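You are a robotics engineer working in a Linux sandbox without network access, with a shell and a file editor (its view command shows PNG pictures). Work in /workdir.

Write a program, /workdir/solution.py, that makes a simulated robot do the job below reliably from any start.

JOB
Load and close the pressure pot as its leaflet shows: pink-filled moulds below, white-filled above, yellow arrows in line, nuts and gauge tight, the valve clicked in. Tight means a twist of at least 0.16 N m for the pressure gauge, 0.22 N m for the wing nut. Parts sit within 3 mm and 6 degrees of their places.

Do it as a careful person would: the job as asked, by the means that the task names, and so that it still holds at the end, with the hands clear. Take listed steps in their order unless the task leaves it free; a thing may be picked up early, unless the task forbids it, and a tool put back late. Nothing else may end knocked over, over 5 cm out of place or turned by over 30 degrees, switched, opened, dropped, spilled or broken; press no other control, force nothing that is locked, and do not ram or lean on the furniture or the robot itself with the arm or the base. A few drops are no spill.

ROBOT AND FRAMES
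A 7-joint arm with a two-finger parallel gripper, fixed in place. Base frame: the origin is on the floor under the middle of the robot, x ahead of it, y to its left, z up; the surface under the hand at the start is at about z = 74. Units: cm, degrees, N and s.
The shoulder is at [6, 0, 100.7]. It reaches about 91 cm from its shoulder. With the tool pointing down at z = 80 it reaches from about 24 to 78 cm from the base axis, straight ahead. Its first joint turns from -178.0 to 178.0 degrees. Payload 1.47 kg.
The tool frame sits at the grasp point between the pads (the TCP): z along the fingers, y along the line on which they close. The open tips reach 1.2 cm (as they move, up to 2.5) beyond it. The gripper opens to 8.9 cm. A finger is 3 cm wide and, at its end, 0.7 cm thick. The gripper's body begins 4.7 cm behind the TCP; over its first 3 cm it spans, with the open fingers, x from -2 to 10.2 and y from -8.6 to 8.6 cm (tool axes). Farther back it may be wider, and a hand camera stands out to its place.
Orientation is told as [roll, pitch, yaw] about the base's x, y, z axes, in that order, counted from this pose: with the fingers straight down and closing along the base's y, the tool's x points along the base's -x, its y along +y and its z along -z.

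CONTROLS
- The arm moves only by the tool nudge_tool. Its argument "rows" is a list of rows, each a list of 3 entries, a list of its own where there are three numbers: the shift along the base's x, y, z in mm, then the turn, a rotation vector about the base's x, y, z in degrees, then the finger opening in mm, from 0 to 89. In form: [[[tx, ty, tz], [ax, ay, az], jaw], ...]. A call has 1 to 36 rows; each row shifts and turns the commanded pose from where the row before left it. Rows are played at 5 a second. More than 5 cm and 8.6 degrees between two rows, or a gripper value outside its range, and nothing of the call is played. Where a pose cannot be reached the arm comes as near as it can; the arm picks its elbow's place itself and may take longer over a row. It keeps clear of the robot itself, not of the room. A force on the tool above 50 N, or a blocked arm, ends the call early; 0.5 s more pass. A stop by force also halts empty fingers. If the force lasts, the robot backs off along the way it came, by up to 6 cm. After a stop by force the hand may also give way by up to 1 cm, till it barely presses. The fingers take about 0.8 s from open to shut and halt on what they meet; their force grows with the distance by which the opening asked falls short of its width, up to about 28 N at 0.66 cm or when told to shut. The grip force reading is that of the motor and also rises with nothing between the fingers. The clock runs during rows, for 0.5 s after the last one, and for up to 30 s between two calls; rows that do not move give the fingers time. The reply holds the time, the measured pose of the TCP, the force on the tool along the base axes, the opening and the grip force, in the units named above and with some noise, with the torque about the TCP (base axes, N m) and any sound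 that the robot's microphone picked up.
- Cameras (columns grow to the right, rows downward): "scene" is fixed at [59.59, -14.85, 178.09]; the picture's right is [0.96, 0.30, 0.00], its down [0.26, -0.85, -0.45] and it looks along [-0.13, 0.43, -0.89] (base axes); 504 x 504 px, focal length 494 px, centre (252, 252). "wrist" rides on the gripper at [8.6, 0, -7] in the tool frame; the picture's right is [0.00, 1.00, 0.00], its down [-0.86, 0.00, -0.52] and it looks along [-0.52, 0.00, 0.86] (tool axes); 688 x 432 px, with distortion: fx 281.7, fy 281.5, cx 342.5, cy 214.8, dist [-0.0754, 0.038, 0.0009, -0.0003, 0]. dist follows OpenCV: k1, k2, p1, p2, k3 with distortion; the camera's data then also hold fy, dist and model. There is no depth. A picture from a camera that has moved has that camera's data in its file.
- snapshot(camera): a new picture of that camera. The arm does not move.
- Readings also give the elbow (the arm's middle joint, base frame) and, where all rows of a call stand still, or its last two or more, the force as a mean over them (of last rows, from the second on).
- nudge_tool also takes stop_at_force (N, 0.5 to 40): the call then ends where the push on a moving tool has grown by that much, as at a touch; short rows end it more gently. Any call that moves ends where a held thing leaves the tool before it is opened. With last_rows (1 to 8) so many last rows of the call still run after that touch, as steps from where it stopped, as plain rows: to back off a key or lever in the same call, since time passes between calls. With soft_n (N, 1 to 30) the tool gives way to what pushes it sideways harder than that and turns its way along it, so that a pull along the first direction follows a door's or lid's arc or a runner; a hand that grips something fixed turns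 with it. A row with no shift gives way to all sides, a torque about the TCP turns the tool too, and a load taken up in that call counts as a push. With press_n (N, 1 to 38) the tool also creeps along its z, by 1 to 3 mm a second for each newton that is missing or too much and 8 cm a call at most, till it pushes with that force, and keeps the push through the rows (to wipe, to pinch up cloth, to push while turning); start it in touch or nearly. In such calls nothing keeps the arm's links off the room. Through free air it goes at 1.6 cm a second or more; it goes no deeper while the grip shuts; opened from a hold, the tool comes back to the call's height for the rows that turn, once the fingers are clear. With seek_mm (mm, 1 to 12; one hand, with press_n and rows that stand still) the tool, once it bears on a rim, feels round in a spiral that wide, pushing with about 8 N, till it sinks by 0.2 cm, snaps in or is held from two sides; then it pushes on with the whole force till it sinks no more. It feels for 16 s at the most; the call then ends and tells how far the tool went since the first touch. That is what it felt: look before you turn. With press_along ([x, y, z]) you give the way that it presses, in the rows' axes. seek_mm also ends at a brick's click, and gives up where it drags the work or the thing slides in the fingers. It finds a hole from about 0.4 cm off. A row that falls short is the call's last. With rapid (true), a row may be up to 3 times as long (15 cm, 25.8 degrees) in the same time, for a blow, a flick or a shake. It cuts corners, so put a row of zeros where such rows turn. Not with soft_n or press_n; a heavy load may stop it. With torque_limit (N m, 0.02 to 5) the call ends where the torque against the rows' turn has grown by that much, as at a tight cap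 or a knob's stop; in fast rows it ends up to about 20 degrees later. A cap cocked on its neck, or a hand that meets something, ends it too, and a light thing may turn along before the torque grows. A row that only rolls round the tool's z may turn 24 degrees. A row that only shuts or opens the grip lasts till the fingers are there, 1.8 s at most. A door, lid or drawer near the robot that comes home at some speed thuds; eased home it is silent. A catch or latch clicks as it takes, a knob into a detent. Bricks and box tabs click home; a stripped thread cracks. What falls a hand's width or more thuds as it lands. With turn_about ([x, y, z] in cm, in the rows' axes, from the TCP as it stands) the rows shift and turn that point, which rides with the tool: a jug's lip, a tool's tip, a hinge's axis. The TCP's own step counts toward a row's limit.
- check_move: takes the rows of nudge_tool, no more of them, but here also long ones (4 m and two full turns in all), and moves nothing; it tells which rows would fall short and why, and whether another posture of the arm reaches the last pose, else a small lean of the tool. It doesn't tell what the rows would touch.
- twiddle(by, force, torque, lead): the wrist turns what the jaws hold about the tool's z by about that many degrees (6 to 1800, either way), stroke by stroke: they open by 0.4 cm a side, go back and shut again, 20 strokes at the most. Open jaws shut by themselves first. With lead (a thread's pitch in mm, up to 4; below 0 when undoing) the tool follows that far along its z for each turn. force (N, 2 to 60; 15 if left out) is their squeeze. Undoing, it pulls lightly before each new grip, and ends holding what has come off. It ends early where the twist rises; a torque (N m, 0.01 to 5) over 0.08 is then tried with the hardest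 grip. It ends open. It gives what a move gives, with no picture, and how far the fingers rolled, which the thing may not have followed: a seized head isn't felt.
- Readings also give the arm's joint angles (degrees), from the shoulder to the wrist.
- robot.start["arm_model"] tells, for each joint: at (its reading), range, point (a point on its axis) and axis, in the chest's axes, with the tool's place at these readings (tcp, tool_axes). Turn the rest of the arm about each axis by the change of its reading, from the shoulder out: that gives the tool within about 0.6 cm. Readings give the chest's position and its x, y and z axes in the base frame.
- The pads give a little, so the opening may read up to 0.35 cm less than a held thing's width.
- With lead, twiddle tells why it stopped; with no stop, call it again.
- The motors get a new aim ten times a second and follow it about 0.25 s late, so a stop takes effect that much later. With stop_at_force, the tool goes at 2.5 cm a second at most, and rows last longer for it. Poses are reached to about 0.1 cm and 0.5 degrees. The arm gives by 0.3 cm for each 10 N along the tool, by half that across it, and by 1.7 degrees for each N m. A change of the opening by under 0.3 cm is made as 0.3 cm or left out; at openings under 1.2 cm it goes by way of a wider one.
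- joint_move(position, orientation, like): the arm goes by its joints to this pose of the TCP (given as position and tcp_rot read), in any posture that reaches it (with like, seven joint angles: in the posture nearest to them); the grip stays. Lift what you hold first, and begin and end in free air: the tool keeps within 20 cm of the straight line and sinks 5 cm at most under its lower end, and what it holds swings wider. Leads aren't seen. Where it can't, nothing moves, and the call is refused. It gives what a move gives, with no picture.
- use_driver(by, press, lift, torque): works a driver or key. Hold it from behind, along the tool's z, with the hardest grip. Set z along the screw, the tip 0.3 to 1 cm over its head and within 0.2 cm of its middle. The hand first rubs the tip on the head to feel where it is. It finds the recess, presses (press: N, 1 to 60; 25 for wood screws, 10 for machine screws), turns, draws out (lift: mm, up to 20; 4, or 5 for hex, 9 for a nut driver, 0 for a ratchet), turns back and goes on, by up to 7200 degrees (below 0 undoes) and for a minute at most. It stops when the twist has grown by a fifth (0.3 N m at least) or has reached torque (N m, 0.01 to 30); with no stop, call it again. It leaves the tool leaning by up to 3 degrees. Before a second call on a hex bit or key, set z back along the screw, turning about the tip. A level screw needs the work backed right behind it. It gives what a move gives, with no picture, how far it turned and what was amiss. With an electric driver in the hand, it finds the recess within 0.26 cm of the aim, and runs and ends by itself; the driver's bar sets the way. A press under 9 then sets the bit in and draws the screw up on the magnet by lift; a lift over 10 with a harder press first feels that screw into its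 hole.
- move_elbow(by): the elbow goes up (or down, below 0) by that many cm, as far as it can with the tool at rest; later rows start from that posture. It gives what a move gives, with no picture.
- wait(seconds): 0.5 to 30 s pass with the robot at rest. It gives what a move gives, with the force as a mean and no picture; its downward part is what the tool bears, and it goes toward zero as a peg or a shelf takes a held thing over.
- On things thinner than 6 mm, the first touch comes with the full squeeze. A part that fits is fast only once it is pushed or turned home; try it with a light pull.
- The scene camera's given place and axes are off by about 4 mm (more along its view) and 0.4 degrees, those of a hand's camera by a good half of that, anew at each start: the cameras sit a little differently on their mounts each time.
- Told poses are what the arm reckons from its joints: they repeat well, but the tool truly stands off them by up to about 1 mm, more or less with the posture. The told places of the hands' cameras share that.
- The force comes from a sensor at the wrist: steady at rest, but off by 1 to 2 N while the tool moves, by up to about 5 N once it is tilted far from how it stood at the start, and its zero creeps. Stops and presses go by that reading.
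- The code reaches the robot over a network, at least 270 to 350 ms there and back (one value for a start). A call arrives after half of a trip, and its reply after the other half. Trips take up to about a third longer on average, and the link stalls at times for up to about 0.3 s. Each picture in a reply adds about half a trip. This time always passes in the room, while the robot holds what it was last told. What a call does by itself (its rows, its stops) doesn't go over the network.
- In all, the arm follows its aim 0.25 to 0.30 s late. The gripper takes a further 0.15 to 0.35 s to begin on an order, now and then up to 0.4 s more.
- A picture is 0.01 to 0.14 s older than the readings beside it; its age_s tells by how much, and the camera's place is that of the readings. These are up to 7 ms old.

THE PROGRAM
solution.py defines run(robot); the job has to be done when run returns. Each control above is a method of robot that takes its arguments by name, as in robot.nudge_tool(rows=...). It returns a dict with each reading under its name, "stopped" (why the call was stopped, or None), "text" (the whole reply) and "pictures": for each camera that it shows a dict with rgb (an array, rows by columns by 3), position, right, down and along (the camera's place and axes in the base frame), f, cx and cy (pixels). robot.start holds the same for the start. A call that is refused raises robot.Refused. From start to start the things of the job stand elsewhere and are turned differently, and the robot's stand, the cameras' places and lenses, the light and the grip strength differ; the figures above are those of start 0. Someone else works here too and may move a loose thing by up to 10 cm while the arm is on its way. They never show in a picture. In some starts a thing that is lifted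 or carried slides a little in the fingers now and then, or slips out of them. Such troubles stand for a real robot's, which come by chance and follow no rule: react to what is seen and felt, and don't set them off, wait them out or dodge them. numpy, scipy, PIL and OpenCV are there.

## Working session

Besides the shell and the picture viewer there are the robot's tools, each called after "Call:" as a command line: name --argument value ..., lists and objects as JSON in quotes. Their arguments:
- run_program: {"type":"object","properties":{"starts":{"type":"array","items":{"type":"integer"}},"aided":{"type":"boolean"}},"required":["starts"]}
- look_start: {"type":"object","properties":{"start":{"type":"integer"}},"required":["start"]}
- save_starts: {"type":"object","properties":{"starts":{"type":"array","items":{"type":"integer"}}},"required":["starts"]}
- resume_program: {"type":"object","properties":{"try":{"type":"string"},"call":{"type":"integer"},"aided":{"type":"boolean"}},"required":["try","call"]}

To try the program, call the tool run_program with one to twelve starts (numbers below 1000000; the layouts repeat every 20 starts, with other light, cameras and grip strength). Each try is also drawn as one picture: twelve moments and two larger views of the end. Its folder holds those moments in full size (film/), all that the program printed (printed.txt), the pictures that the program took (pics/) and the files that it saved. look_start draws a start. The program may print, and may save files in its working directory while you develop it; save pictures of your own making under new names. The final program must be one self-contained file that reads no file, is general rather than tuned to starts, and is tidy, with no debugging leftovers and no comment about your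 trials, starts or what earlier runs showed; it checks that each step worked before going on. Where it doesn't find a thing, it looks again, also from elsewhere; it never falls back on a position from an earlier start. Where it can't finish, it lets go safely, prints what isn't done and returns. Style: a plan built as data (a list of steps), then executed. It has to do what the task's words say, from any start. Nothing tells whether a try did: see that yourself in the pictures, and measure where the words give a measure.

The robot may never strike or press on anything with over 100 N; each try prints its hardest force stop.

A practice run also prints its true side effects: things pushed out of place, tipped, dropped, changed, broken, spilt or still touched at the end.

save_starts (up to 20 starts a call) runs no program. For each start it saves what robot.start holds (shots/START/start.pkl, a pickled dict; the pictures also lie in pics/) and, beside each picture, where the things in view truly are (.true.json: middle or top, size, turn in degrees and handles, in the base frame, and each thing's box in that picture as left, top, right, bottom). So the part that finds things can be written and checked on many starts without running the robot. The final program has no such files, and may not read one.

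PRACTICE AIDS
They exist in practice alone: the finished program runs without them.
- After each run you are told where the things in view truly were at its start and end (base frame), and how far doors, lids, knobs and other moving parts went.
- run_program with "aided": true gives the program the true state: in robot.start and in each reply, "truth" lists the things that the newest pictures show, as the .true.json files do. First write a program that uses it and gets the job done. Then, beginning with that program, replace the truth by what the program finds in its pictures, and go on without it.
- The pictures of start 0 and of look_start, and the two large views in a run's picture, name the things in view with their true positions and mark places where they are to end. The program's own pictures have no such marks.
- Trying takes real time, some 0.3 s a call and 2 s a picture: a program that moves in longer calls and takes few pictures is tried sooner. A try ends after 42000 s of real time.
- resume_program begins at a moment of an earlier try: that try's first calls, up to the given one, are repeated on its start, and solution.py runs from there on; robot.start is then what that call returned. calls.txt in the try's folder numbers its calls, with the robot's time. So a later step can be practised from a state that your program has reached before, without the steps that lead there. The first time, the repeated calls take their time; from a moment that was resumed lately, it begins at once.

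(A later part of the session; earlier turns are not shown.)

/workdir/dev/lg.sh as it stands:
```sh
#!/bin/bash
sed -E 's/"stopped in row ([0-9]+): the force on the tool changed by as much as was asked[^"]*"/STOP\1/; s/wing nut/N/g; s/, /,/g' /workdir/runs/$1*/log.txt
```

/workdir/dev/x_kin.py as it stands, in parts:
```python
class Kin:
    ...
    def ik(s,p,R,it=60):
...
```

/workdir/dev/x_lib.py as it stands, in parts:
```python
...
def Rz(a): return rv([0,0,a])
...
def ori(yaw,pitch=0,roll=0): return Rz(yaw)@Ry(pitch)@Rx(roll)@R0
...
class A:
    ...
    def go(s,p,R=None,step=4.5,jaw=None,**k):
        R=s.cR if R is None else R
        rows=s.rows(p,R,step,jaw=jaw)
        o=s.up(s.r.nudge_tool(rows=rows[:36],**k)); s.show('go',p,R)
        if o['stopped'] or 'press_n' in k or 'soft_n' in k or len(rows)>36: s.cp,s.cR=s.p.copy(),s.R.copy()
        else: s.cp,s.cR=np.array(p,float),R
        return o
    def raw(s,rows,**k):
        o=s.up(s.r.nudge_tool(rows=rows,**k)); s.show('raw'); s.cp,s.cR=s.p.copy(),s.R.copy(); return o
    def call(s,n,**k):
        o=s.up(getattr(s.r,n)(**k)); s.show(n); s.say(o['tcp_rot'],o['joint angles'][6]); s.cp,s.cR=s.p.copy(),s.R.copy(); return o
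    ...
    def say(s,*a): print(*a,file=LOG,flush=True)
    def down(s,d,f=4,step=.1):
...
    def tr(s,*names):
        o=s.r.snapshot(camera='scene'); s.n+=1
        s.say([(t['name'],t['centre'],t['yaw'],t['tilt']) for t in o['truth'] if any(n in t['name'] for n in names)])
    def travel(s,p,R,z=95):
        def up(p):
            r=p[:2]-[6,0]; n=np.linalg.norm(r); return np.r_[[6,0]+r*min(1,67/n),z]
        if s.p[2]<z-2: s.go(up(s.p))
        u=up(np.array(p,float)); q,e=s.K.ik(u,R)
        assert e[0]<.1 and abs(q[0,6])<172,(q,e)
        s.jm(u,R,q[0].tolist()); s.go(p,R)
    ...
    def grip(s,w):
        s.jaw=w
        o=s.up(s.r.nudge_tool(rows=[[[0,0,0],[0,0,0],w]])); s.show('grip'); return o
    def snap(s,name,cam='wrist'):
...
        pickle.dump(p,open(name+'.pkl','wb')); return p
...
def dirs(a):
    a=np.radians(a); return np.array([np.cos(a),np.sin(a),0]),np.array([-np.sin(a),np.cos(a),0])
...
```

View /workdir/view/a.png

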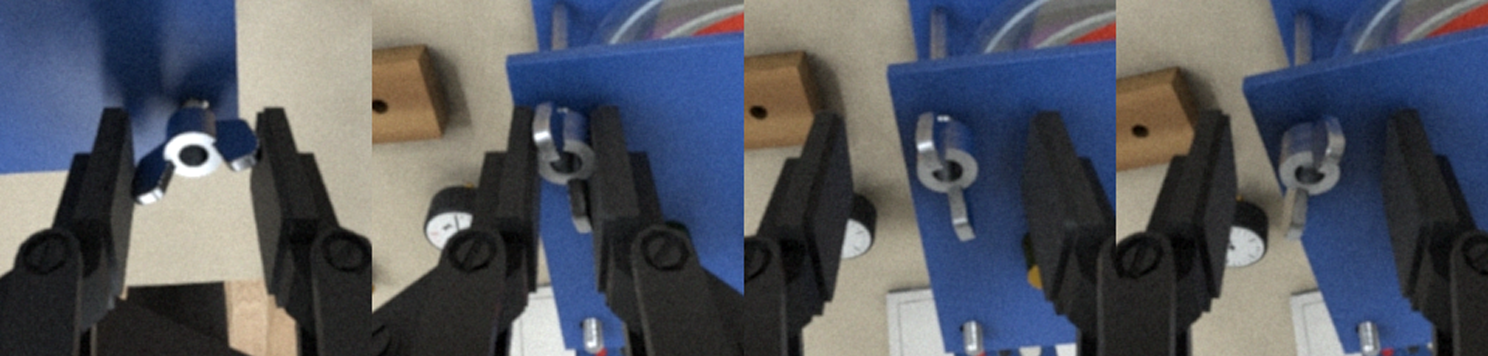

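```bash
cd /workdir && cat dev/x_lib.py dev/x_kin.py > solution.py; cat >> solution.py <<'E'
def run(robot):
    a=A(robot); a.jaw=50
    B=np.array([47.43,48.75,74]); by=45.5; bx,bY=dirs(by); off=np.array([.05,-.1,0])
    st=np.array([48.87,39.1,0])
    a.go(a.cp+Z*3); R=ori(13+180+180); a.go(st+Z*90,ori(113)); a.go(st+Z*90,ori(193)); a.go(st+Z*90,ori(283));a.go(st+Z*90,ori(373)); a.say(a.q); a.go(st+Z*87.0)
    roll=lambda d,n,j:[[[0,0,0],[0,0,d],j]]*n
    for k in range(14):
        a.grip(0); o=a.raw(roll(-15,12,0),torque_limit=.12)
        if o['stopped']: break
        a.raw(roll(0,1,48)+roll(22.5,8,48)+[[[0,0,-.6],[0,0,0],48]])
    a.tr('nut','lid')
    for k in range(25):
        o=a.raw(roll(-3,1,0)+roll(0,2,0))
        if abs(o['ft_torque'][2])>.45: break
    a.say(a.o['tcp_rot']); a.tr('nut','lid'); a.grip(48); a.go(a.cp+Z*5); a.tr('nut','lid')
    # valve
    n=dirs(-109)[0]; c=np.array([75.55,40.6,75.1]); con=c+n*1.15
    th=np.radians(58); tz=-(np.sin(th)*n+np.cos(th)*Z); tx=-np.cos(th)*n+np.sin(th)*Z; R=np.c_[tx,np.cross(tz,tx),tz]
    p=con+tz*(.9-2.5)+tx*(1.5-.5)
    a.say(a.K.ik(p,R)); a.grip(40)
    a.travel(p+Z*1.5-tz*2,R,92); a.snap('v_pre'); a.go(p); a.grip(0); a.go(p+Z*2-tz*3); a.snap('v_held'); a.tr('valve')
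    Q=Rot.from_rotvec(np.cross(n,Z)*np.pi/2).as_matrix(); Q=Rz(160)@Q; R2=Q@R; p2=B+4.6*bY+Z*(11+3.1)+Q@(p-con)
    a.say(a.K.ik(p2,R2))
    a.travel(p2+Z*1,R2,98); a.snap('v_over'); a.tr('valve')
E
```

```text
(no output)
```

Call:
resume_program --try "010_start0" --call 278 --aided true

```text
start 0: the program crashed; ended at 579 s after 57 calls; force stops 0; side effects: pot valve is still touched; picture: runs/011_start0/film.png
truly, at the start (base frame, cm): pressure pot base middle [47.8, 49.3, 79.4], turned 135.0 degrees; pot shelf middle [17.4, 48.1, 76.9], turned -46.0 degrees; pink-filled mould middle [23.3, 36.2, 74.8], turned -40.0 degrees; pink-filled mould middle [40.7, 33.2, 74.8], turned 52.0 degrees; white-filled mould middle [34.1, 26.1, 74.8], turned -42.0 degrees; white-filled mould middle [34.3, 39.7, 74.8], turned -16.0 degrees; pot barrel middle [33.2, 63.6, 77.7], turned 42.0 degrees; pot seal middle [16.2, 77.1, 74.5], turned 152.0 degrees; pot lid middle [50.1, 17.0, 75.4], turned -136.0 degrees; pressure gauge middle [62.6, 42.8, 75.8], turned -6.0 degrees; air valve middle [75.5, 40.7, 75.1], turned -19.0 degrees; wing nut middle [63.9, -2.7, 74.8], turned 30.0 degrees; wing nut middle [72.8, 27.5, 74.8], turned 137.0 degrees; wing nut middle [60.5, 3.6, 74.8], turned 104.0 degrees; wing nut middle [77.7, 22.8, 74.8], turned 2.0 degrees; drilled block middle [61.2, 32.9, 74.9], turned -45.0 degrees
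truly, at the end (base frame, cm): pressure pot base middle [47.8, 49.3, 79.4], turned 135.0 degrees; pot shelf middle [47.4, 48.8, 78.7], turned -45.0 degrees; pot barrel middle [47.3, 48.7, 79.0], turned 28.0 degrees; pot seal middle [47.4, 48.8, 82.8], turned 115.0 degrees; pot lid middle [47.5, 48.8, 84.8], turned 135.0 degrees; pressure gauge middle [62.6, 42.8, 75.8], turned -6.0 degrees; air valve middle [65.8, 33.7, 96.1], turned -17.0 degrees; wing nut middle [48.8, 39.2, 84.7], turned -25.0 degrees; wing nut middle [72.8, 27.5, 74.8], turned 137.0 degrees; wing nut middle [60.5, 3.6, 74.8], turned 104.0 degrees; wing nut middle [77.7, 22.8, 74.8], turned 2.0 degrees; drilled block middle [61.2, 32.9, 74.9], turned -45.0 degrees; pressure pot leaflet middle [60.1, 72.0, 87.3], turned -40.0 degrees
Traceback (most recent call last):
  File "solution.py", line 132, in run
    a.travel(p2+Z*1,R2,98); a.snap('v_over'); a.tr('valve')
    ~~~~~~~~^^^^^^^^^^^^^^
  File "solution.py", line 50, in travel
    assert e[0]<.1 and abs(q[0,6])<172,(q,e)
           ^^^^^^^^^^^^^^^^^^^^^^^^^^^
AssertionError: (array([[  53.95365026,   11.21866704,    0.        ,  114.13584806,
          -4.04431664,   22.73024612, -173.77183445]]), array([3.35737569e-14]))
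```

```bash
cd /workdir; dev/lg.sh 011 | sed -E "s/,\('N',\[7[0-9].*\)\]//; s/; the commanded pose[^']*//" | cut -c1-210
```

```text
1 go 452.2 [48.8,39.14,89.7] e[-0.02,-0.05,0.02] 0.00 F[0.0,0.2,0.1] T[-0.04,-0.01,-0.01] w5.02/0.0 
2 go 455.3 [48.84,39.07,90.01] e[-0.03,-0.03,0.01] 0.37 F[0.0,0.3,0.0] T[-0.04,0.0,-0.01] w5.02/0.0 
3 go 458.1 [48.82,39.14,90.0] e[-0.05,0.04,0.0] 0.33 F[-0.2,0.3,-0.2] T[-0.03,-0.02,0.0] w5.02/0.0 
4 go 461.3 [48.8,39.09,89.97] e[-0.07,-0.01,-0.03] 0.50 F[0.1,0.1,0.1] T[-0.01,0.01,-0.01] w5.02/0.0 
5 go 464.5 [48.8,39.09,90.01] e[-0.07,-0.01,0.01] 0.30 F[0.4,-0.1,0.0] T[0.01,0.06,0.0] w5.02/0.0 
[30.7,24.9,13.9,95.8,-6.8,60.1,-146.5]
6 go 465.6 [48.86,39.09,87.09] e[-0.01,-0.01,0.09] 0.22 F[0.3,0.0,0.1] T[0.0,0.03,0.0] w5.02/0.1 
7 grip 467.2 [48.76,39.17,87.02]  F[0.2,2.6,-0.1] T[0.04,0.01,0.01] w1.6/27.8 
8 raw 470.8 [48.91,39.21,87.0]  F[1.6,3.6,-0.2] T[-0.05,-0.11,0.03] w1.6/27.8 
9 raw 474.2 [48.81,39.07,86.97]  F[0.1,0.0,-0.1] T[-0.01,0.02,0.0] w4.79/0.1 
10 grip 476.4 [48.78,39.18,86.99]  F[-0.2,2.8,-0.2] T[0.02,-0.03,0.0] w1.6/27.8 
11 raw 479.8 [48.91,39.2,86.94]  F[1.7,3.3,0.1] T[-0.01,-0.04,0.02] w1.6/28.3 
12 raw 483.6 [48.8,39.09,86.9]  F[0.0,-0.1,0.1] T[0.01,0.0,0.0] w4.79/0.0 
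13 grip 485.5 [48.76,39.16,86.92]  F[-0.1,2.5,-0.1] T[0.07,0.01,0.0] w1.6/27.8 
14 raw 489.1 [48.93,39.2,86.85]  F[2.3,4.0,-0.2] T[0.14,-0.01,0.03] w1.6/27.8 
15 raw 492.5 [48.84,39.04,86.83]  F[0.1,0.1,0.0] T[-0.03,0.01,-0.01] w4.79/0.0 
16 grip 494.1 [48.79,39.19,86.82]  F[0.1,3.0,-0.1] T[0.03,0.0,0.01] w1.6/27.6 
17 raw 497.8 [48.88,39.18,86.79]  F[3.0,4.8,0.0] T[-0.05,-0.11,0.03] w1.6/28.0 
18 raw 501.6 [48.84,39.03,86.77]  F[0.2,0.2,0.0] T[-0.04,0.02,0.0] w4.79/0.0 
19 grip 503.8 [48.8,39.18,86.79]  F[0.4,2.7,-0.1] T[0.02,0.02,0.02] w1.6/27.7 
20 raw 507.1 [48.87,39.21,86.73]  F[2.6,4.4,-0.1] T[0.01,-0.04,0.03] w1.6/28.0 
21 raw 510.9 [48.8,39.04,86.71]  F[0.2,0.2,-0.2] T[-0.03,0.02,0.0] w4.79/0.1 
22 grip 513.1 [48.8,39.18,86.72]  F[0.0,2.9,0.0] T[0.0,-0.04,0.01] w1.6/27.7 
23 raw 516.4 [48.93,39.22,86.64]  F[2.7,4.2,0.1] T[0.0,-0.06,0.02] w1.6/28.1 
24 raw 520.2 [48.82,39.05,86.67]  F[0.0,0.2,0.0] T[-0.03,0.0,0.0] w4.79/0.1 
25 grip 521.9 [48.76,39.16,86.66]  F[0.1,3.0,-0.1] T[-0.03,-0.03,0.01] w1.6/27.8 
26 raw 525.3 [48.91,39.23,86.59]  F[2.9,3.9,-0.2] T[0.0,-0.03,0.02] w1.6/28.0 
27 raw 528.9 [48.84,39.05,86.65]  F[0.1,0.0,-0.1] T[-0.01,0.0,0.0] w4.79/0.1 
28 grip 530.6 [48.83,39.2,86.62]  F[0.3,2.7,0.1] T[0.04,0.0,0.0] w1.6/28.2 
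29 raw 536.2 [48.72,39.15,86.58]  F[-3.1,1.0,0.5] T[0.0,-0.06,0.11] w1.52/28.2 
30 raw 539.6 [48.82,39.1,86.52]  F[0.2,0.2,0.0] T[-0.04,0.02,0.0] w4.83/0.1 
31 grip 541.4 [48.79,39.16,86.57]  F[0.3,2.7,0.0] T[0.04,0.0,-0.01] w1.52/27.8 
32 raw 542.9 [48.79,39.19,86.56]  F[-0.7,1.3,0.2] T[-0.01,-0.05,-0.05] w1.52/28.1 ['stopped in row 3: the torque grew by the amount asked']
[('pot lid',[47.5,48.8,84.8],135.0,2),('N',[48.8,39.2,84.7],3.0,0)
34 raw 544.8 [48.79,39.19,86.56]  F[-0.1,0.4,0.1] T[-0.07,-0.03,0.05] w1.52/27.9 
35 raw 546.2 [48.79,39.2,86.56]  F[-0.1,0.3,0.0] T[-0.08,-0.03,0.05] w1.52/27.7 
36 raw 547.6 [48.79,39.2,86.55]  F[0.1,0.6,0.1] T[-0.05,0.02,0.05] w1.52/28.2 
37 raw 549.0 [48.79,39.2,86.55]  F[0.3,0.3,-0.1] T[-0.03,-0.01,0.04] w1.52/27.9 
38 raw 550.4 [48.79,39.21,86.55]  F[0.2,-0.2,-0.2] T[0.03,-0.01,0.05] w1.52/27.9 
39 raw 551.9 [48.8,39.21,86.55]  F[0.1,-0.1,-0.2] T[0.03,-0.01,0.06] w1.52/27.9 
40 raw 553.3 [48.8,39.21,86.55]  F[0.2,0.7,-0.3] T[-0.07,0.02,0.05] w1.52/28.2 
41 raw 554.9 [48.81,39.24,86.54]  F[0.1,0.3,-0.3] T[0.0,-0.02,0.05] w1.52/28.3 
42 raw 556.3 [48.81,39.24,86.54]  F[0.3,0.1,-0.1] T[-0.02,-0.01,0.06] w1.52/28.3 
43 raw 557.7 [48.82,39.23,86.54]  F[1.0,-0.5,-0.1] T[-0.01,-0.01,0.47] w1.52/28.2 
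[0.1,0.0,-45.5]
[('pot lid',[47.5,48.8,84.8],135.0,2),('N',[48.8,39.2,84.7],-25.0,0)
45 grip 559.5 [48.81,39.23,86.54]  F[0.3,0.2,-0.1] T[-0.04,0.04,0.0] w4.83/0.0 
46 go 560.9 [48.78,39.2,91.55] e[-0.04,-0.03,0.01] 0.61 F[0.2,0.0,0.0] T[-0.01,0.02,0.0] w4.83/0.1 
[('pot lid',[47.5,48.8,84.8],135.0,2),('N',[48.8,39.2,84.7],-25.0,0)
(array([[  22.08699396,  65.97618223,   0.        ,  62.72053022,
          84.17890307,  39.98435758,-113.71463692]]),array([3.50878669e-14]))
48 grip 562.8 [48.78,39.2,91.56]  F[0.1,0.3,-0.1] T[-0.05,0.01,0.0] w4.03/0.2 
49 jm 566.3 [64.85,32.05,91.97] e[-0.03,0.07,-0.03] 0.20 F[-0.6,0.2,-0.4] T[0.03,-0.07,-0.08] w4.03/0.1 
50 go 568.7 [74.4,37.11,79.45] e[0.05,-0.02,0.09] 0.19 F[-0.7,0.2,-0.8] T[0.09,-0.1,-0.1] w4.03/0.0 
52 go 570.9 [74.97,38.67,77.0] e[0.06,-0.06,0.2] 0.19 F[-0.7,0.1,-0.5] T[0.06,-0.08,-0.1] w4.03/0.0 
53 grip 573.4 [74.98,38.72,76.97]  F[-0.2,-0.3,1.2] T[0.08,-0.13,-0.12] w2.17/28.3 
54 go 575.2 [74.04,36.44,80.26] e[-0.04,0.11,-0.13] 0.20 F[-0.6,0.1,-1.0] T[0.06,-0.09,-0.08] w2.17/27.5 
[('air valve',[74.7,38.5,78.4],-17.0,90)]
(array([[  53.36934506,  19.80448296,   0.        , 118.88019207,
          -7.67713271,   9.41965815,-170.42431409]]),array([7.2823342e-14]))
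57 go 578.6 [65.12,31.65,98.01] e[0.06,0.02,0.01] 0.19 F[-0.9,0.2,-0.9] T[0.04,-0.1,-0.12] w2.17/27.9 
```

```bash
cd /workdir && tail -1 runs/011_start0/calls.txt; cat dev/x_lib.py dev/x_kin.py > solution.py; cat >> solution.py <<'E'
def run(robot):
    a=A(robot); a.jaw=0
    roll=lambda d,n,j:[[[0,0,0],[0,0,d],j]]*n
    def tru(n):
        for cam in ('scene','wrist'):
            o=robot.snapshot(camera=cam); a.n=getattr(a,'n',0)+1
            t=[t for t in o['truth'] if n in t['name']]
            if t: a.say(t[0]['name'],t[0]['centre'],t[0]['yaw'],t[0]['tilt']); return t[0]
    t=tru('valve'); off=np.array([.05,-.1,0]); c=np.array(t['centre'])+off
    n=dirs(t['yaw']-90)[0]
    Q=Rz(64)@Rot.from_rotvec(np.cross(n,Z)*np.pi/2).as_matrix(); R2=Q@a.R
    bx,bY=dirs(45.3); L=np.array([47.5,48.82,74])+off
    p2=L+4.6*bY+Z*(11.3+1.95)+Q@(a.p-c)
    a.travel(p2+Z*.8,R2,98); a.snap('v_over'); t=tru('valve')
    a.down(1.8); a.snap('v_on'); tru('valve')
    a.raw(roll(0,3,0),press_n=8,seek_mm=3,press_along=[0,0,-1]); tru('valve')
    a.raw(roll(0,15,0),press_n=20,press_along=[0,0,-1]); tru('valve')
    a.raw(roll(0,15,0),press_n=35,press_along=[0,0,-1]); tru('valve'); a.snap('v_in')
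    a.go(a.cp+Z*1.2,step=.1,stop_at_force=3)
    a.grip(35); a.go(a.cp-R2[:,2]*3+Z*2); tru('valve'); tru('lid')
    c=np.array([62.65,42.7,74]); R=ori(215); p=c+Z*(2.2+2.36)
    a.travel(p+Z*3,R,97); a.grip(58); a.snap('g_pre'); a.go(p); a.grip(0); a.go(p+Z*2); a.snap('g_held')
    R=ori(135.3); p=L-4.6*bY+Z*(11.3+2.2+2.36)
    a.travel(p+Z*.8,R,97); a.snap('g_over'); tru('gauge'); a.down(2); tru('gauge')
    a.raw(roll(0,3,0),press_n=6,seek_mm=3); tru('gauge'); a.snap('g_on')
    a.go(a.cp,ori(135.3)); a.grip(52); tru('gauge')
    a.call('twiddle',by=1800,force=15,torque=.22,lead=1.0); tru('gauge')
    a.call('twiddle',by=1800,force=15,torque=.22,lead=1.0); tru('gauge'); a.snap('g_in')
E
```

```text
335 578.6 s nudge_tool
```

Call:
resume_program --try "011_start0" --call 335 --aided true

```text
start 0: the program ran to its end; ended at 749 s after 47 calls; force stops 0; side effects: pot gauge is still touched; picture: runs/012_start0/film.png
truly, at the start (base frame, cm): pressure pot base middle [47.8, 49.3, 79.4], turned 135.0 degrees; pot shelf middle [17.4, 48.1, 76.9], turned -46.0 degrees; pink-filled mould middle [23.3, 36.2, 74.8], turned -40.0 degrees; pink-filled mould middle [40.7, 33.2, 74.8], turned 52.0 degrees; white-filled mould middle [34.1, 26.1, 74.8], turned -42.0 degrees; white-filled mould middle [34.3, 39.7, 74.8], turned -16.0 degrees; pot barrel middle [33.2, 63.6, 77.7], turned 42.0 degrees; pot seal middle [16.2, 77.1, 74.5], turned 152.0 degrees; pot lid middle [50.1, 17.0, 75.4], turned -136.0 degrees; pressure gauge middle [62.6, 42.8, 75.8], turned -6.0 degrees; air valve middle [75.5, 40.7, 75.1], turned -19.0 degrees; wing nut middle [63.9, -2.7, 74.8], turned 30.0 degrees; wing nut middle [72.8, 27.5, 74.8], turned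 137.0 degrees; wing nut middle [60.5, 3.6, 74.8], turned 104.0 degrees; wing nut middle [77.7, 22.8, 74.8], turned 2.0 degrees; drilled block middle [61.2, 32.9, 74.9], turned -45.0 degrees
truly, at the end (base frame, cm): pressure pot base middle [47.8, 49.3, 79.4], turned 135.0 degrees; pot barrel middle [47.3, 48.8, 79.0], turned 28.0 degrees; pot seal middle [47.3, 48.8, 82.8], turned 116.0 degrees; pot lid middle [47.4, 48.7, 84.8], turned 135.0 degrees; pressure gauge middle [50.7, 45.4, 86.2], turned -72.0 degrees; wing nut middle [48.8, 39.2, 84.7], turned -24.0 degrees; wing nut middle [72.8, 27.5, 74.8], turned 137.0 degrees; wing nut middle [60.5, 3.6, 74.8], turned 104.0 degrees; wing nut middle [77.7, 22.8, 74.8], turned 2.0 degrees; drilled block middle [61.2, 32.9, 74.9], turned -45.0 degrees; pressure pot leaflet middle [60.1, 72.0, 87.3], turned -40.0 degrees
```

```bash
cd /workdir; dev/lg.sh 012 | cut -c1-300; ls runs/012_start0 runs/012_start0/film; cat tools.py; cat dev/x_lib.py
```

```text
air valve [65.8,33.7,96.1] -17.0 90
2 jm 582.3 [42.84,53.21,98.03] e[0.03,0.03,0.03] 0.23 F[-0.2,-0.2,-1.0] T[0.01,-0.06,0.02] w2.17/27.8 
3 go 583.7 [42.86,53.14,90.13] e[0.05,-0.04,-0.0] 0.34 F[-0.4,-0.2,-1.1] T[0.0,-0.1,0.04] w2.17/27.7 
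air valve [44.3,51.9,88.0] 125.0 1
6 go 587.8 [42.83,53.23,89.33] e[0.02,0.05,1.0] 0.29 F[-0.4,-0.1,0.5] T[-0.03,-0.08,0.03] w2.17/28.2 [STOP13]
air valve [44.2,52.0,87.2] 125.0 1
9 raw 600.6 [42.79,52.96,88.77]  F[-0.1,-0.5,1.5] T[-0.06,-0.07,0.01] w2.17/28.3 ['the tool went since the first touch: [-0.02,-0.28,-0.37]','stopped in row 3: it sank and bears again,or is held from two sides; the commanded pose is now the measured one']
air valve [44.1,51.8,86.7] 123.0 7
11 raw 604.9 [42.83,53.11,88.2]  F[-1.5,-3.0,19.5] T[-0.41,-0.27,-0.03] w2.17/27.6 ['heard: snap']
air valve [44.2,51.9,86.2] 123.0 6
13 raw 609.1 [42.92,53.32,86.79]  F[-3.9,-5.8,35.4] T[-0.66,-0.03,0.05] w2.17/28.0 
air valve [44.2,52.0,86.0] 123.0 1
16 go 611.1 [42.94,53.32,86.99] e[0.02,0.0,-1.0] 0.22 F[0.0,-1.4,3.0] T[-0.06,0.05,0.0] w2.17/28.3 [STOP2]
17 grip 612.5 [42.93,53.38,86.97]  F[0.3,-0.6,3.1] T[-0.02,-0.01,0.07] w3.53/0.1 
18 go 613.9 [41.67,54.38,91.43] e[-0.05,0.05,-0.11] 0.10 F[-0.3,-0.2,-0.6] T[0.0,-0.08,0.03] w3.53/0.0 
air valve [44.2,52.0,86.3] 123.0 1
pot lid [47.4,48.8,84.8] 136.0 2
21 go 616.0 [41.71,54.41,96.85] e[0.04,0.03,-0.15] 0.10 F[0.2,-0.3,-0.8] T[0.01,-0.04,0.02] w3.53/0.0 
22 jm 618.4 [59.54,40.33,97.0] e[0.04,0.0,0.0] 0.00 F[0.3,0.3,-0.1] T[-0.05,0.03,0.0] w3.53/0.1 
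23 go 620.9 [62.7,42.68,81.66] e[0.05,-0.02,0.1] 0.14 F[0.0,0.3,-0.4] T[-0.05,0.0,0.0] w3.53/0.1 
24 grip 623.3 [62.69,42.7,81.56]  F[0.2,0.4,-0.2] T[-0.07,0.03,0.0] w5.81/0.1 
26 go 624.7 [63.08,42.68,79.61] e[0.43,-0.02,1.05] 1.39 F[1.0,-4.0,11.7] T[0.7,0.52,0.15] w5.89/1.4 
27 grip 626.9 [62.89,42.82,79.56]  F[1.5,-0.5,10.8] T[0.54,0.52,-0.06] w4.07/27.7 
28 go 628.1 [62.67,42.71,80.47] e[0.02,0.01,-0.09] 0.10 F[0.2,0.3,-0.9] T[-0.04,0.02,-0.01] w4.07/27.8 
30 go 630.3 [59.46,40.35,97.05] e[-0.05,0.02,0.05] 0.10 F[0.2,0.3,-0.2] T[-0.05,0.03,0.0] w4.07/27.2 
31 jm 633.1 [50.84,45.47,97.01] e[0.02,-0.01,0.01] 0.22 F[0.2,0.0,-0.8] T[-0.01,0.02,0.0] w4.07/27.4 
32 go 634.3 [50.85,45.52,90.68] e[0.03,0.04,0.02] 0.25 F[0.3,-0.1,0.1] T[-0.07,-0.01,0.0] w4.07/27.8 
pressure gauge [50.6,45.7,87.0] -86.0 1
35 go 637.2 [50.87,45.42,90.39] e[0.05,-0.06,1.73] 0.22 F[0.7,-0.7,0.6] T[-0.06,0.0,0.0] w4.07/28.3 [STOP6]
pressure gauge [50.7,45.6,86.6] -86.0 2
37 raw 648.4 [50.85,45.23,90.29]  F[0.0,-1.4,0.6] T[0.0,-0.06,-0.01] w4.07/27.4 ['the tool went since the first touch: [-0.03,-0.21,-0.06]','stopped in row 3: it sank and bears again,or is held from two sides; the commanded pose is now the measured one']
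pressure gauge [50.7,45.5,86.5] -87.0 2
40 go 650.2 [50.88,45.24,90.28] e[0.03,0.01,-0.01] 0.66 F[-1.0,-2.0,-0.5] T[0.17,-0.36,-0.03] w4.07/27.1 
41 grip 651.6 [50.84,45.29,90.26]  F[0.1,0.3,0.1] T[-0.06,0.0,0.0] w5.17/0.0 
pressure gauge [50.7,45.5,86.5] -86.0 2
43 twiddle 719.8 [50.72,45.37,90.14]  F[-0.1,0.4,-0.4] T[-0.06,-0.02,0.0] w6.04/0.0 ['fingers rolled: 970.0','strokes: 6']
[0.6,0.0,65.1] 155.3
pressure gauge [50.7,45.4,86.2] 23.0 2
45 twiddle 748.3 [50.77,45.46,90.47]  F[0.1,0.0,0.4] T[-0.05,0.02,0.0] w0.0/22.5 ['fingers rolled: 84.0','strokes: 2','stopped: the grip shut on nothing']
[-0.4,-0.6,143.5] 81.8
pressure gauge [50.7,45.4,86.2] -72.0 2
runs/012_start0:
calls.txt
film
film.png
g_held.pkl
g_in.pkl
g_on.pkl
g_over.pkl
g_pre.pkl
log.txt
pics
printed.txt
solution.py
v_in.pkl
v_on.pkl
v_over.pkl

runs/012_start0/film:
00_450s.png
01_502s.png
02_558s.png
03_579s.png
04_589s.png
05_605s.png
06_614s.png
07_635s.png
08_649s.png
09_652s.png
10_720s.png
11_749s.png
import pickle, json, numpy as np, cv2
def load(s):
    return pickle.load(open(f'/workdir/shots/{s}/start.pkl','rb'))
def truth(s):
    out={}
    L=[]
    for c in ('scene','wrist'):
        for t in json.load(open(f'/workdir/shots/{s}/pics/000_{c}.true.json'))['things']:
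            k=(t['name'],tuple(t['centre']))
            if k not in out: out[k]=t
    return list(out.values())
def save(name,rgb,scale=1):
    if scale!=1: rgb=cv2.resize(rgb,None,fx=scale,fy=scale,interpolation=cv2.INTER_CUBIC)
    cv2.imwrite('/workdir/view/'+name,rgb[...,::-1] if rgb.ndim==3 else rgb)
def ray(pic,uv):
    uv=np.atleast_2d(np.array(uv,float))
    K=np.array([[pic['f'],0,pic['cx']],[0,pic.get('fy',pic['f']),pic['cy']],[0,0,1]])
    n=cv2.undistortPoints(uv[:,None],K,np.array(pic.get('dist',[0,0,0,0,0]),float))[:,0]
    return n[:,:1]*np.array(pic['right'])+n[:,1:]*np.array(pic['down'])+np.array(pic['along'])
def hit(pic,uv,z):
    d=ray(pic,uv); p=np.array(pic['position'])
    return p+d*((z-p[2])/d[:,2])[:,None]
def P(run,name):
    import glob
    d=glob.glob(f'/workdir/runs/{run:03d}_*')[0]
    return pickle.load(open(f'{d}/{name}.pkl','rb'))
def grid(ims,n):
    h=max(i.shape[0] for i in ims); w=max(i.shape[1] for i in ims)
    ims=[cv2.copyMakeBorder(i,0,h-i.shape[0],0,w-i.shape[1],cv2.BORDER_CONSTANT) for i in ims]
    while len(ims)%n: ims.append(ims[0]*0)
    return np.vstack([np.hstack(ims[i:i+n]) for i in range(0,len(ims),n)])
def proj(pic,X):
    X=np.asarray(X,float); d=X-np.array(pic['position'])
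    z=d@np.array(pic['along']); x=d@np.array(pic['right'])/z; y=d@np.array(pic['down'])/z
    k1,k2,p1,p2,k3=pic.get('dist',[0]*5); r=x*x+y*y; g=1+k1*r+k2*r*r+k3*r**3
    return np.stack([pic['cx']+pic['f']*(x*g+2*p1*x*y+p2*(r+2*x*x)),pic['cy']+pic.get('fy',pic['f'])*(y*g+p1*(r+2*y*y)+2*p2*x*y)],-1)
def ortho(pic,c,ex,ey,half=(10,10),ppc=35,gain=1.4,step=1):
    u=np.arange(-half[0]*ppc,half[0]*ppc+1)/ppc; v=np.arange(half[1]*ppc,-half[1]*ppc-1,-1)/ppc
    U,V=np.meshgrid(u,v); X=np.array(c,float)+U[...,None]*np.array(ex)+V[...,None]*np.array(ey)
    uv=proj(pic,X).astype(np.float32)
    im=np.clip(cv2.remap(pic['rgb'],uv[...,0],uv[...,1],cv2.INTER_CUBIC)*gain,0,255).astype(np.uint8)
    if step:
      for i in np.arange(-int(half[0]),int(half[0])+.01,step):
        for j in np.arange(-int(half[1]),int(half[1])+.01,step):
            cv2.circle(im,(int(round((half[0]+i)*ppc)),int(round((half[1]-j)*ppc))),2 if i==0 or j==0 else 1,(0,255,0),-1)
    return im
def dirs(a):
    a=np.radians(a); return np.array([np.cos(a),np.sin(a),0]),np.array([-np.sin(a),np.cos(a),0])
import numpy as np, cv2, pickle
from scipy.spatial.transform import Rotation as Rot
R0=np.diag([-1.,1,-1])
def rv(v): return Rot.from_rotvec(np.radians(v)).as_matrix()
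def Rz(a): return rv([0,0,a])
def Ry(a): return rv([0,a,0])
def Rx(a): return rv([a,0,0])
def from_rpy(r): return Rot.from_euler('xyz',r,degrees=True).as_matrix()@R0
def to_rpy(R): return Rot.from_matrix(R@R0).as_euler('xyz',degrees=True).tolist()
def ori(yaw,pitch=0,roll=0): return Rz(yaw)@Ry(pitch)@Rx(roll)@R0
CAM=np.array([8.6,0,-7.]); ALONG=np.array([-0.5168,0,0.8562])
LOG=open('log.txt','w') if __name__!='__main__' else None
class A:
    def __init__(s,robot):
        s.r=robot; s.K=Kin(robot.start if 'arm_model' in robot.start else pickle.load(open('/workdir/shots/0/start.pkl','rb'))); s.jaw=89 if robot.start['gripper_force']<5 else 0; s.up(robot.start); s.cp=s.p.copy(); s.cR=s.R.copy()
    def up(s,o):
        s.o=o; s.p=np.array(o['position']); s.R=from_rpy(o['tcp_rot']); s.q=o['joint angles']; return o
    def rows(s,p,R,step=4.5,astep=8,jaw=None):
        if jaw is not None: s.jaw=jaw
        d=np.array(p)-s.cp; w=np.degrees(Rot.from_matrix(R@s.cR.T).as_rotvec())
        n=max(1,int(np.ceil(max(np.linalg.norm(d)/step,np.linalg.norm(w)/astep))))
        return [[(d*10/n).tolist(),(w/n).tolist(),s.jaw]]*n
    def go(s,p,R=None,step=4.5,jaw=None,**k):
        R=s.cR if R is None else R
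        rows=s.rows(p,R,step,jaw=jaw)
        o=s.up(s.r.nudge_tool(rows=rows[:36],**k)); s.show('go',p,R)
        if o['stopped'] or 'press_n' in k or 'soft_n' in k or len(rows)>36: s.cp,s.cR=s.p.copy(),s.R.copy()
        else: s.cp,s.cR=np.array(p,float),R
        return o
    def raw(s,rows,**k):
        o=s.up(s.r.nudge_tool(rows=rows,**k)); s.show('raw'); s.cp,s.cR=s.p.copy(),s.R.copy(); return o
    def call(s,n,**k):
        o=s.up(getattr(s.r,n)(**k)); s.show(n); s.say(o['tcp_rot'],o['joint angles'][6]); s.cp,s.cR=s.p.copy(),s.R.copy(); return o
    def show(s,n,p=None,R=None):
        o=s.o; s.n=getattr(s,'n',0)+1
        e='' if p is None else f"e{np.round(s.p-p,2).tolist()} {np.degrees(Rot.from_matrix(R@s.R.T).magnitude()):.2f}"
        ex=[l for l in o['text'].split('\n') if l.split(':')[0] not in ('t','position','tcp_rot','ft_force','ft_torque','grip_width','gripper_force','joint angles','elbow','chest position','chest axes',"joints allow a turn about the tool's z of",'mean force')]
        print(f"{s.n} {n} {o['t']} {o['position']} {e} F{o['ft_force']} T{o['ft_torque']} w{o['grip_width']}/{o['gripper_force']} {ex or ''}".replace(', ',','),file=LOG,flush=True)
    def say(s,*a): print(*a,file=LOG,flush=True)
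    def down(s,d,f=4,step=.1):
        return s.go(s.cp-[0,0,d],step=step,stop_at_force=f)
    def tr(s,*names):
        o=s.r.snapshot(camera='scene'); s.n+=1
        s.say([(t['name'],t['centre'],t['yaw'],t['tilt']) for t in o['truth'] if any(n in t['name'] for n in names)])
    def travel(s,p,R,z=95):
        def up(p):
            r=p[:2]-[6,0]; n=np.linalg.norm(r); return np.r_[[6,0]+r*min(1,67/n),z]
        if s.p[2]<z-2: s.go(up(s.p))
        u=up(np.array(p,float)); q,e=s.K.ik(u,R)
        assert e[0]<.1 and abs(q[0,6])<172,(q,e)
        s.jm(u,R,q[0].tolist()); s.go(p,R)
    def jm(s,p,R,like=None):
        k={} if like is None else {'like':like}
        o=s.up(s.r.joint_move(position=list(map(float,p)),orientation=to_rpy(R),**k)); s.show('jm',p,R); s.cp,s.cR=np.array(p,float),R; return o
    def grip(s,w):
        s.jaw=w
        o=s.up(s.r.nudge_tool(rows=[[[0,0,0],[0,0,0],w]])); s.show('grip'); return o
    def snap(s,name,cam='wrist'):
        o=s.r.snapshot(camera=cam); p=dict(o['pictures'][cam]); p['tcp']=s.p; p['R']=s.R; p['truth']=o.get('truth'); p['w']=s.o['grip_width']; s.n=getattr(s,'n',0)+1
        pickle.dump(p,open(name+'.pkl','wb')); return p
    def pose(s,p,R,zsafe=92):
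        q,e=s.K.ik(p,R); 
        if e[0]>.1 or abs(q[0,6])>172: print('UNREACH',p,q,e); return False
        if s.p[2]<zsafe-3: s.go(s.p+[0,0,zsafe-s.p[2]]-np.r_[s.p[:2]-[6,0],0]*0.08)
        up=np.array(p,float)
        if p[2]<zsafe:
            up=np.r_[p[:2]-(p[:2]-[6,0])*0.08,zsafe]
        q,e=s.K.ik(up,R)
        s.jm(up,R,q[0].tolist())
        if p[2]<zsafe: s.go(p,R)
        return True
    def look(s,name,tgt,dist,yaw,pitch=0):
        R=ori(yaw,pitch); p=np.array(tgt)-R@ALONG*dist-R@CAM
        if s.pose(p,R): return s.snap(name)

def tip(w): return 1.2+np.sqrt(5.5**2-(w/2-.9)**2)-4.204
def dirs(a):
    a=np.radians(a); return np.array([np.cos(a),np.sin(a),0]),np.array([-np.sin(a),np.cos(a),0])
Z=np.array([0,0,1.])
```

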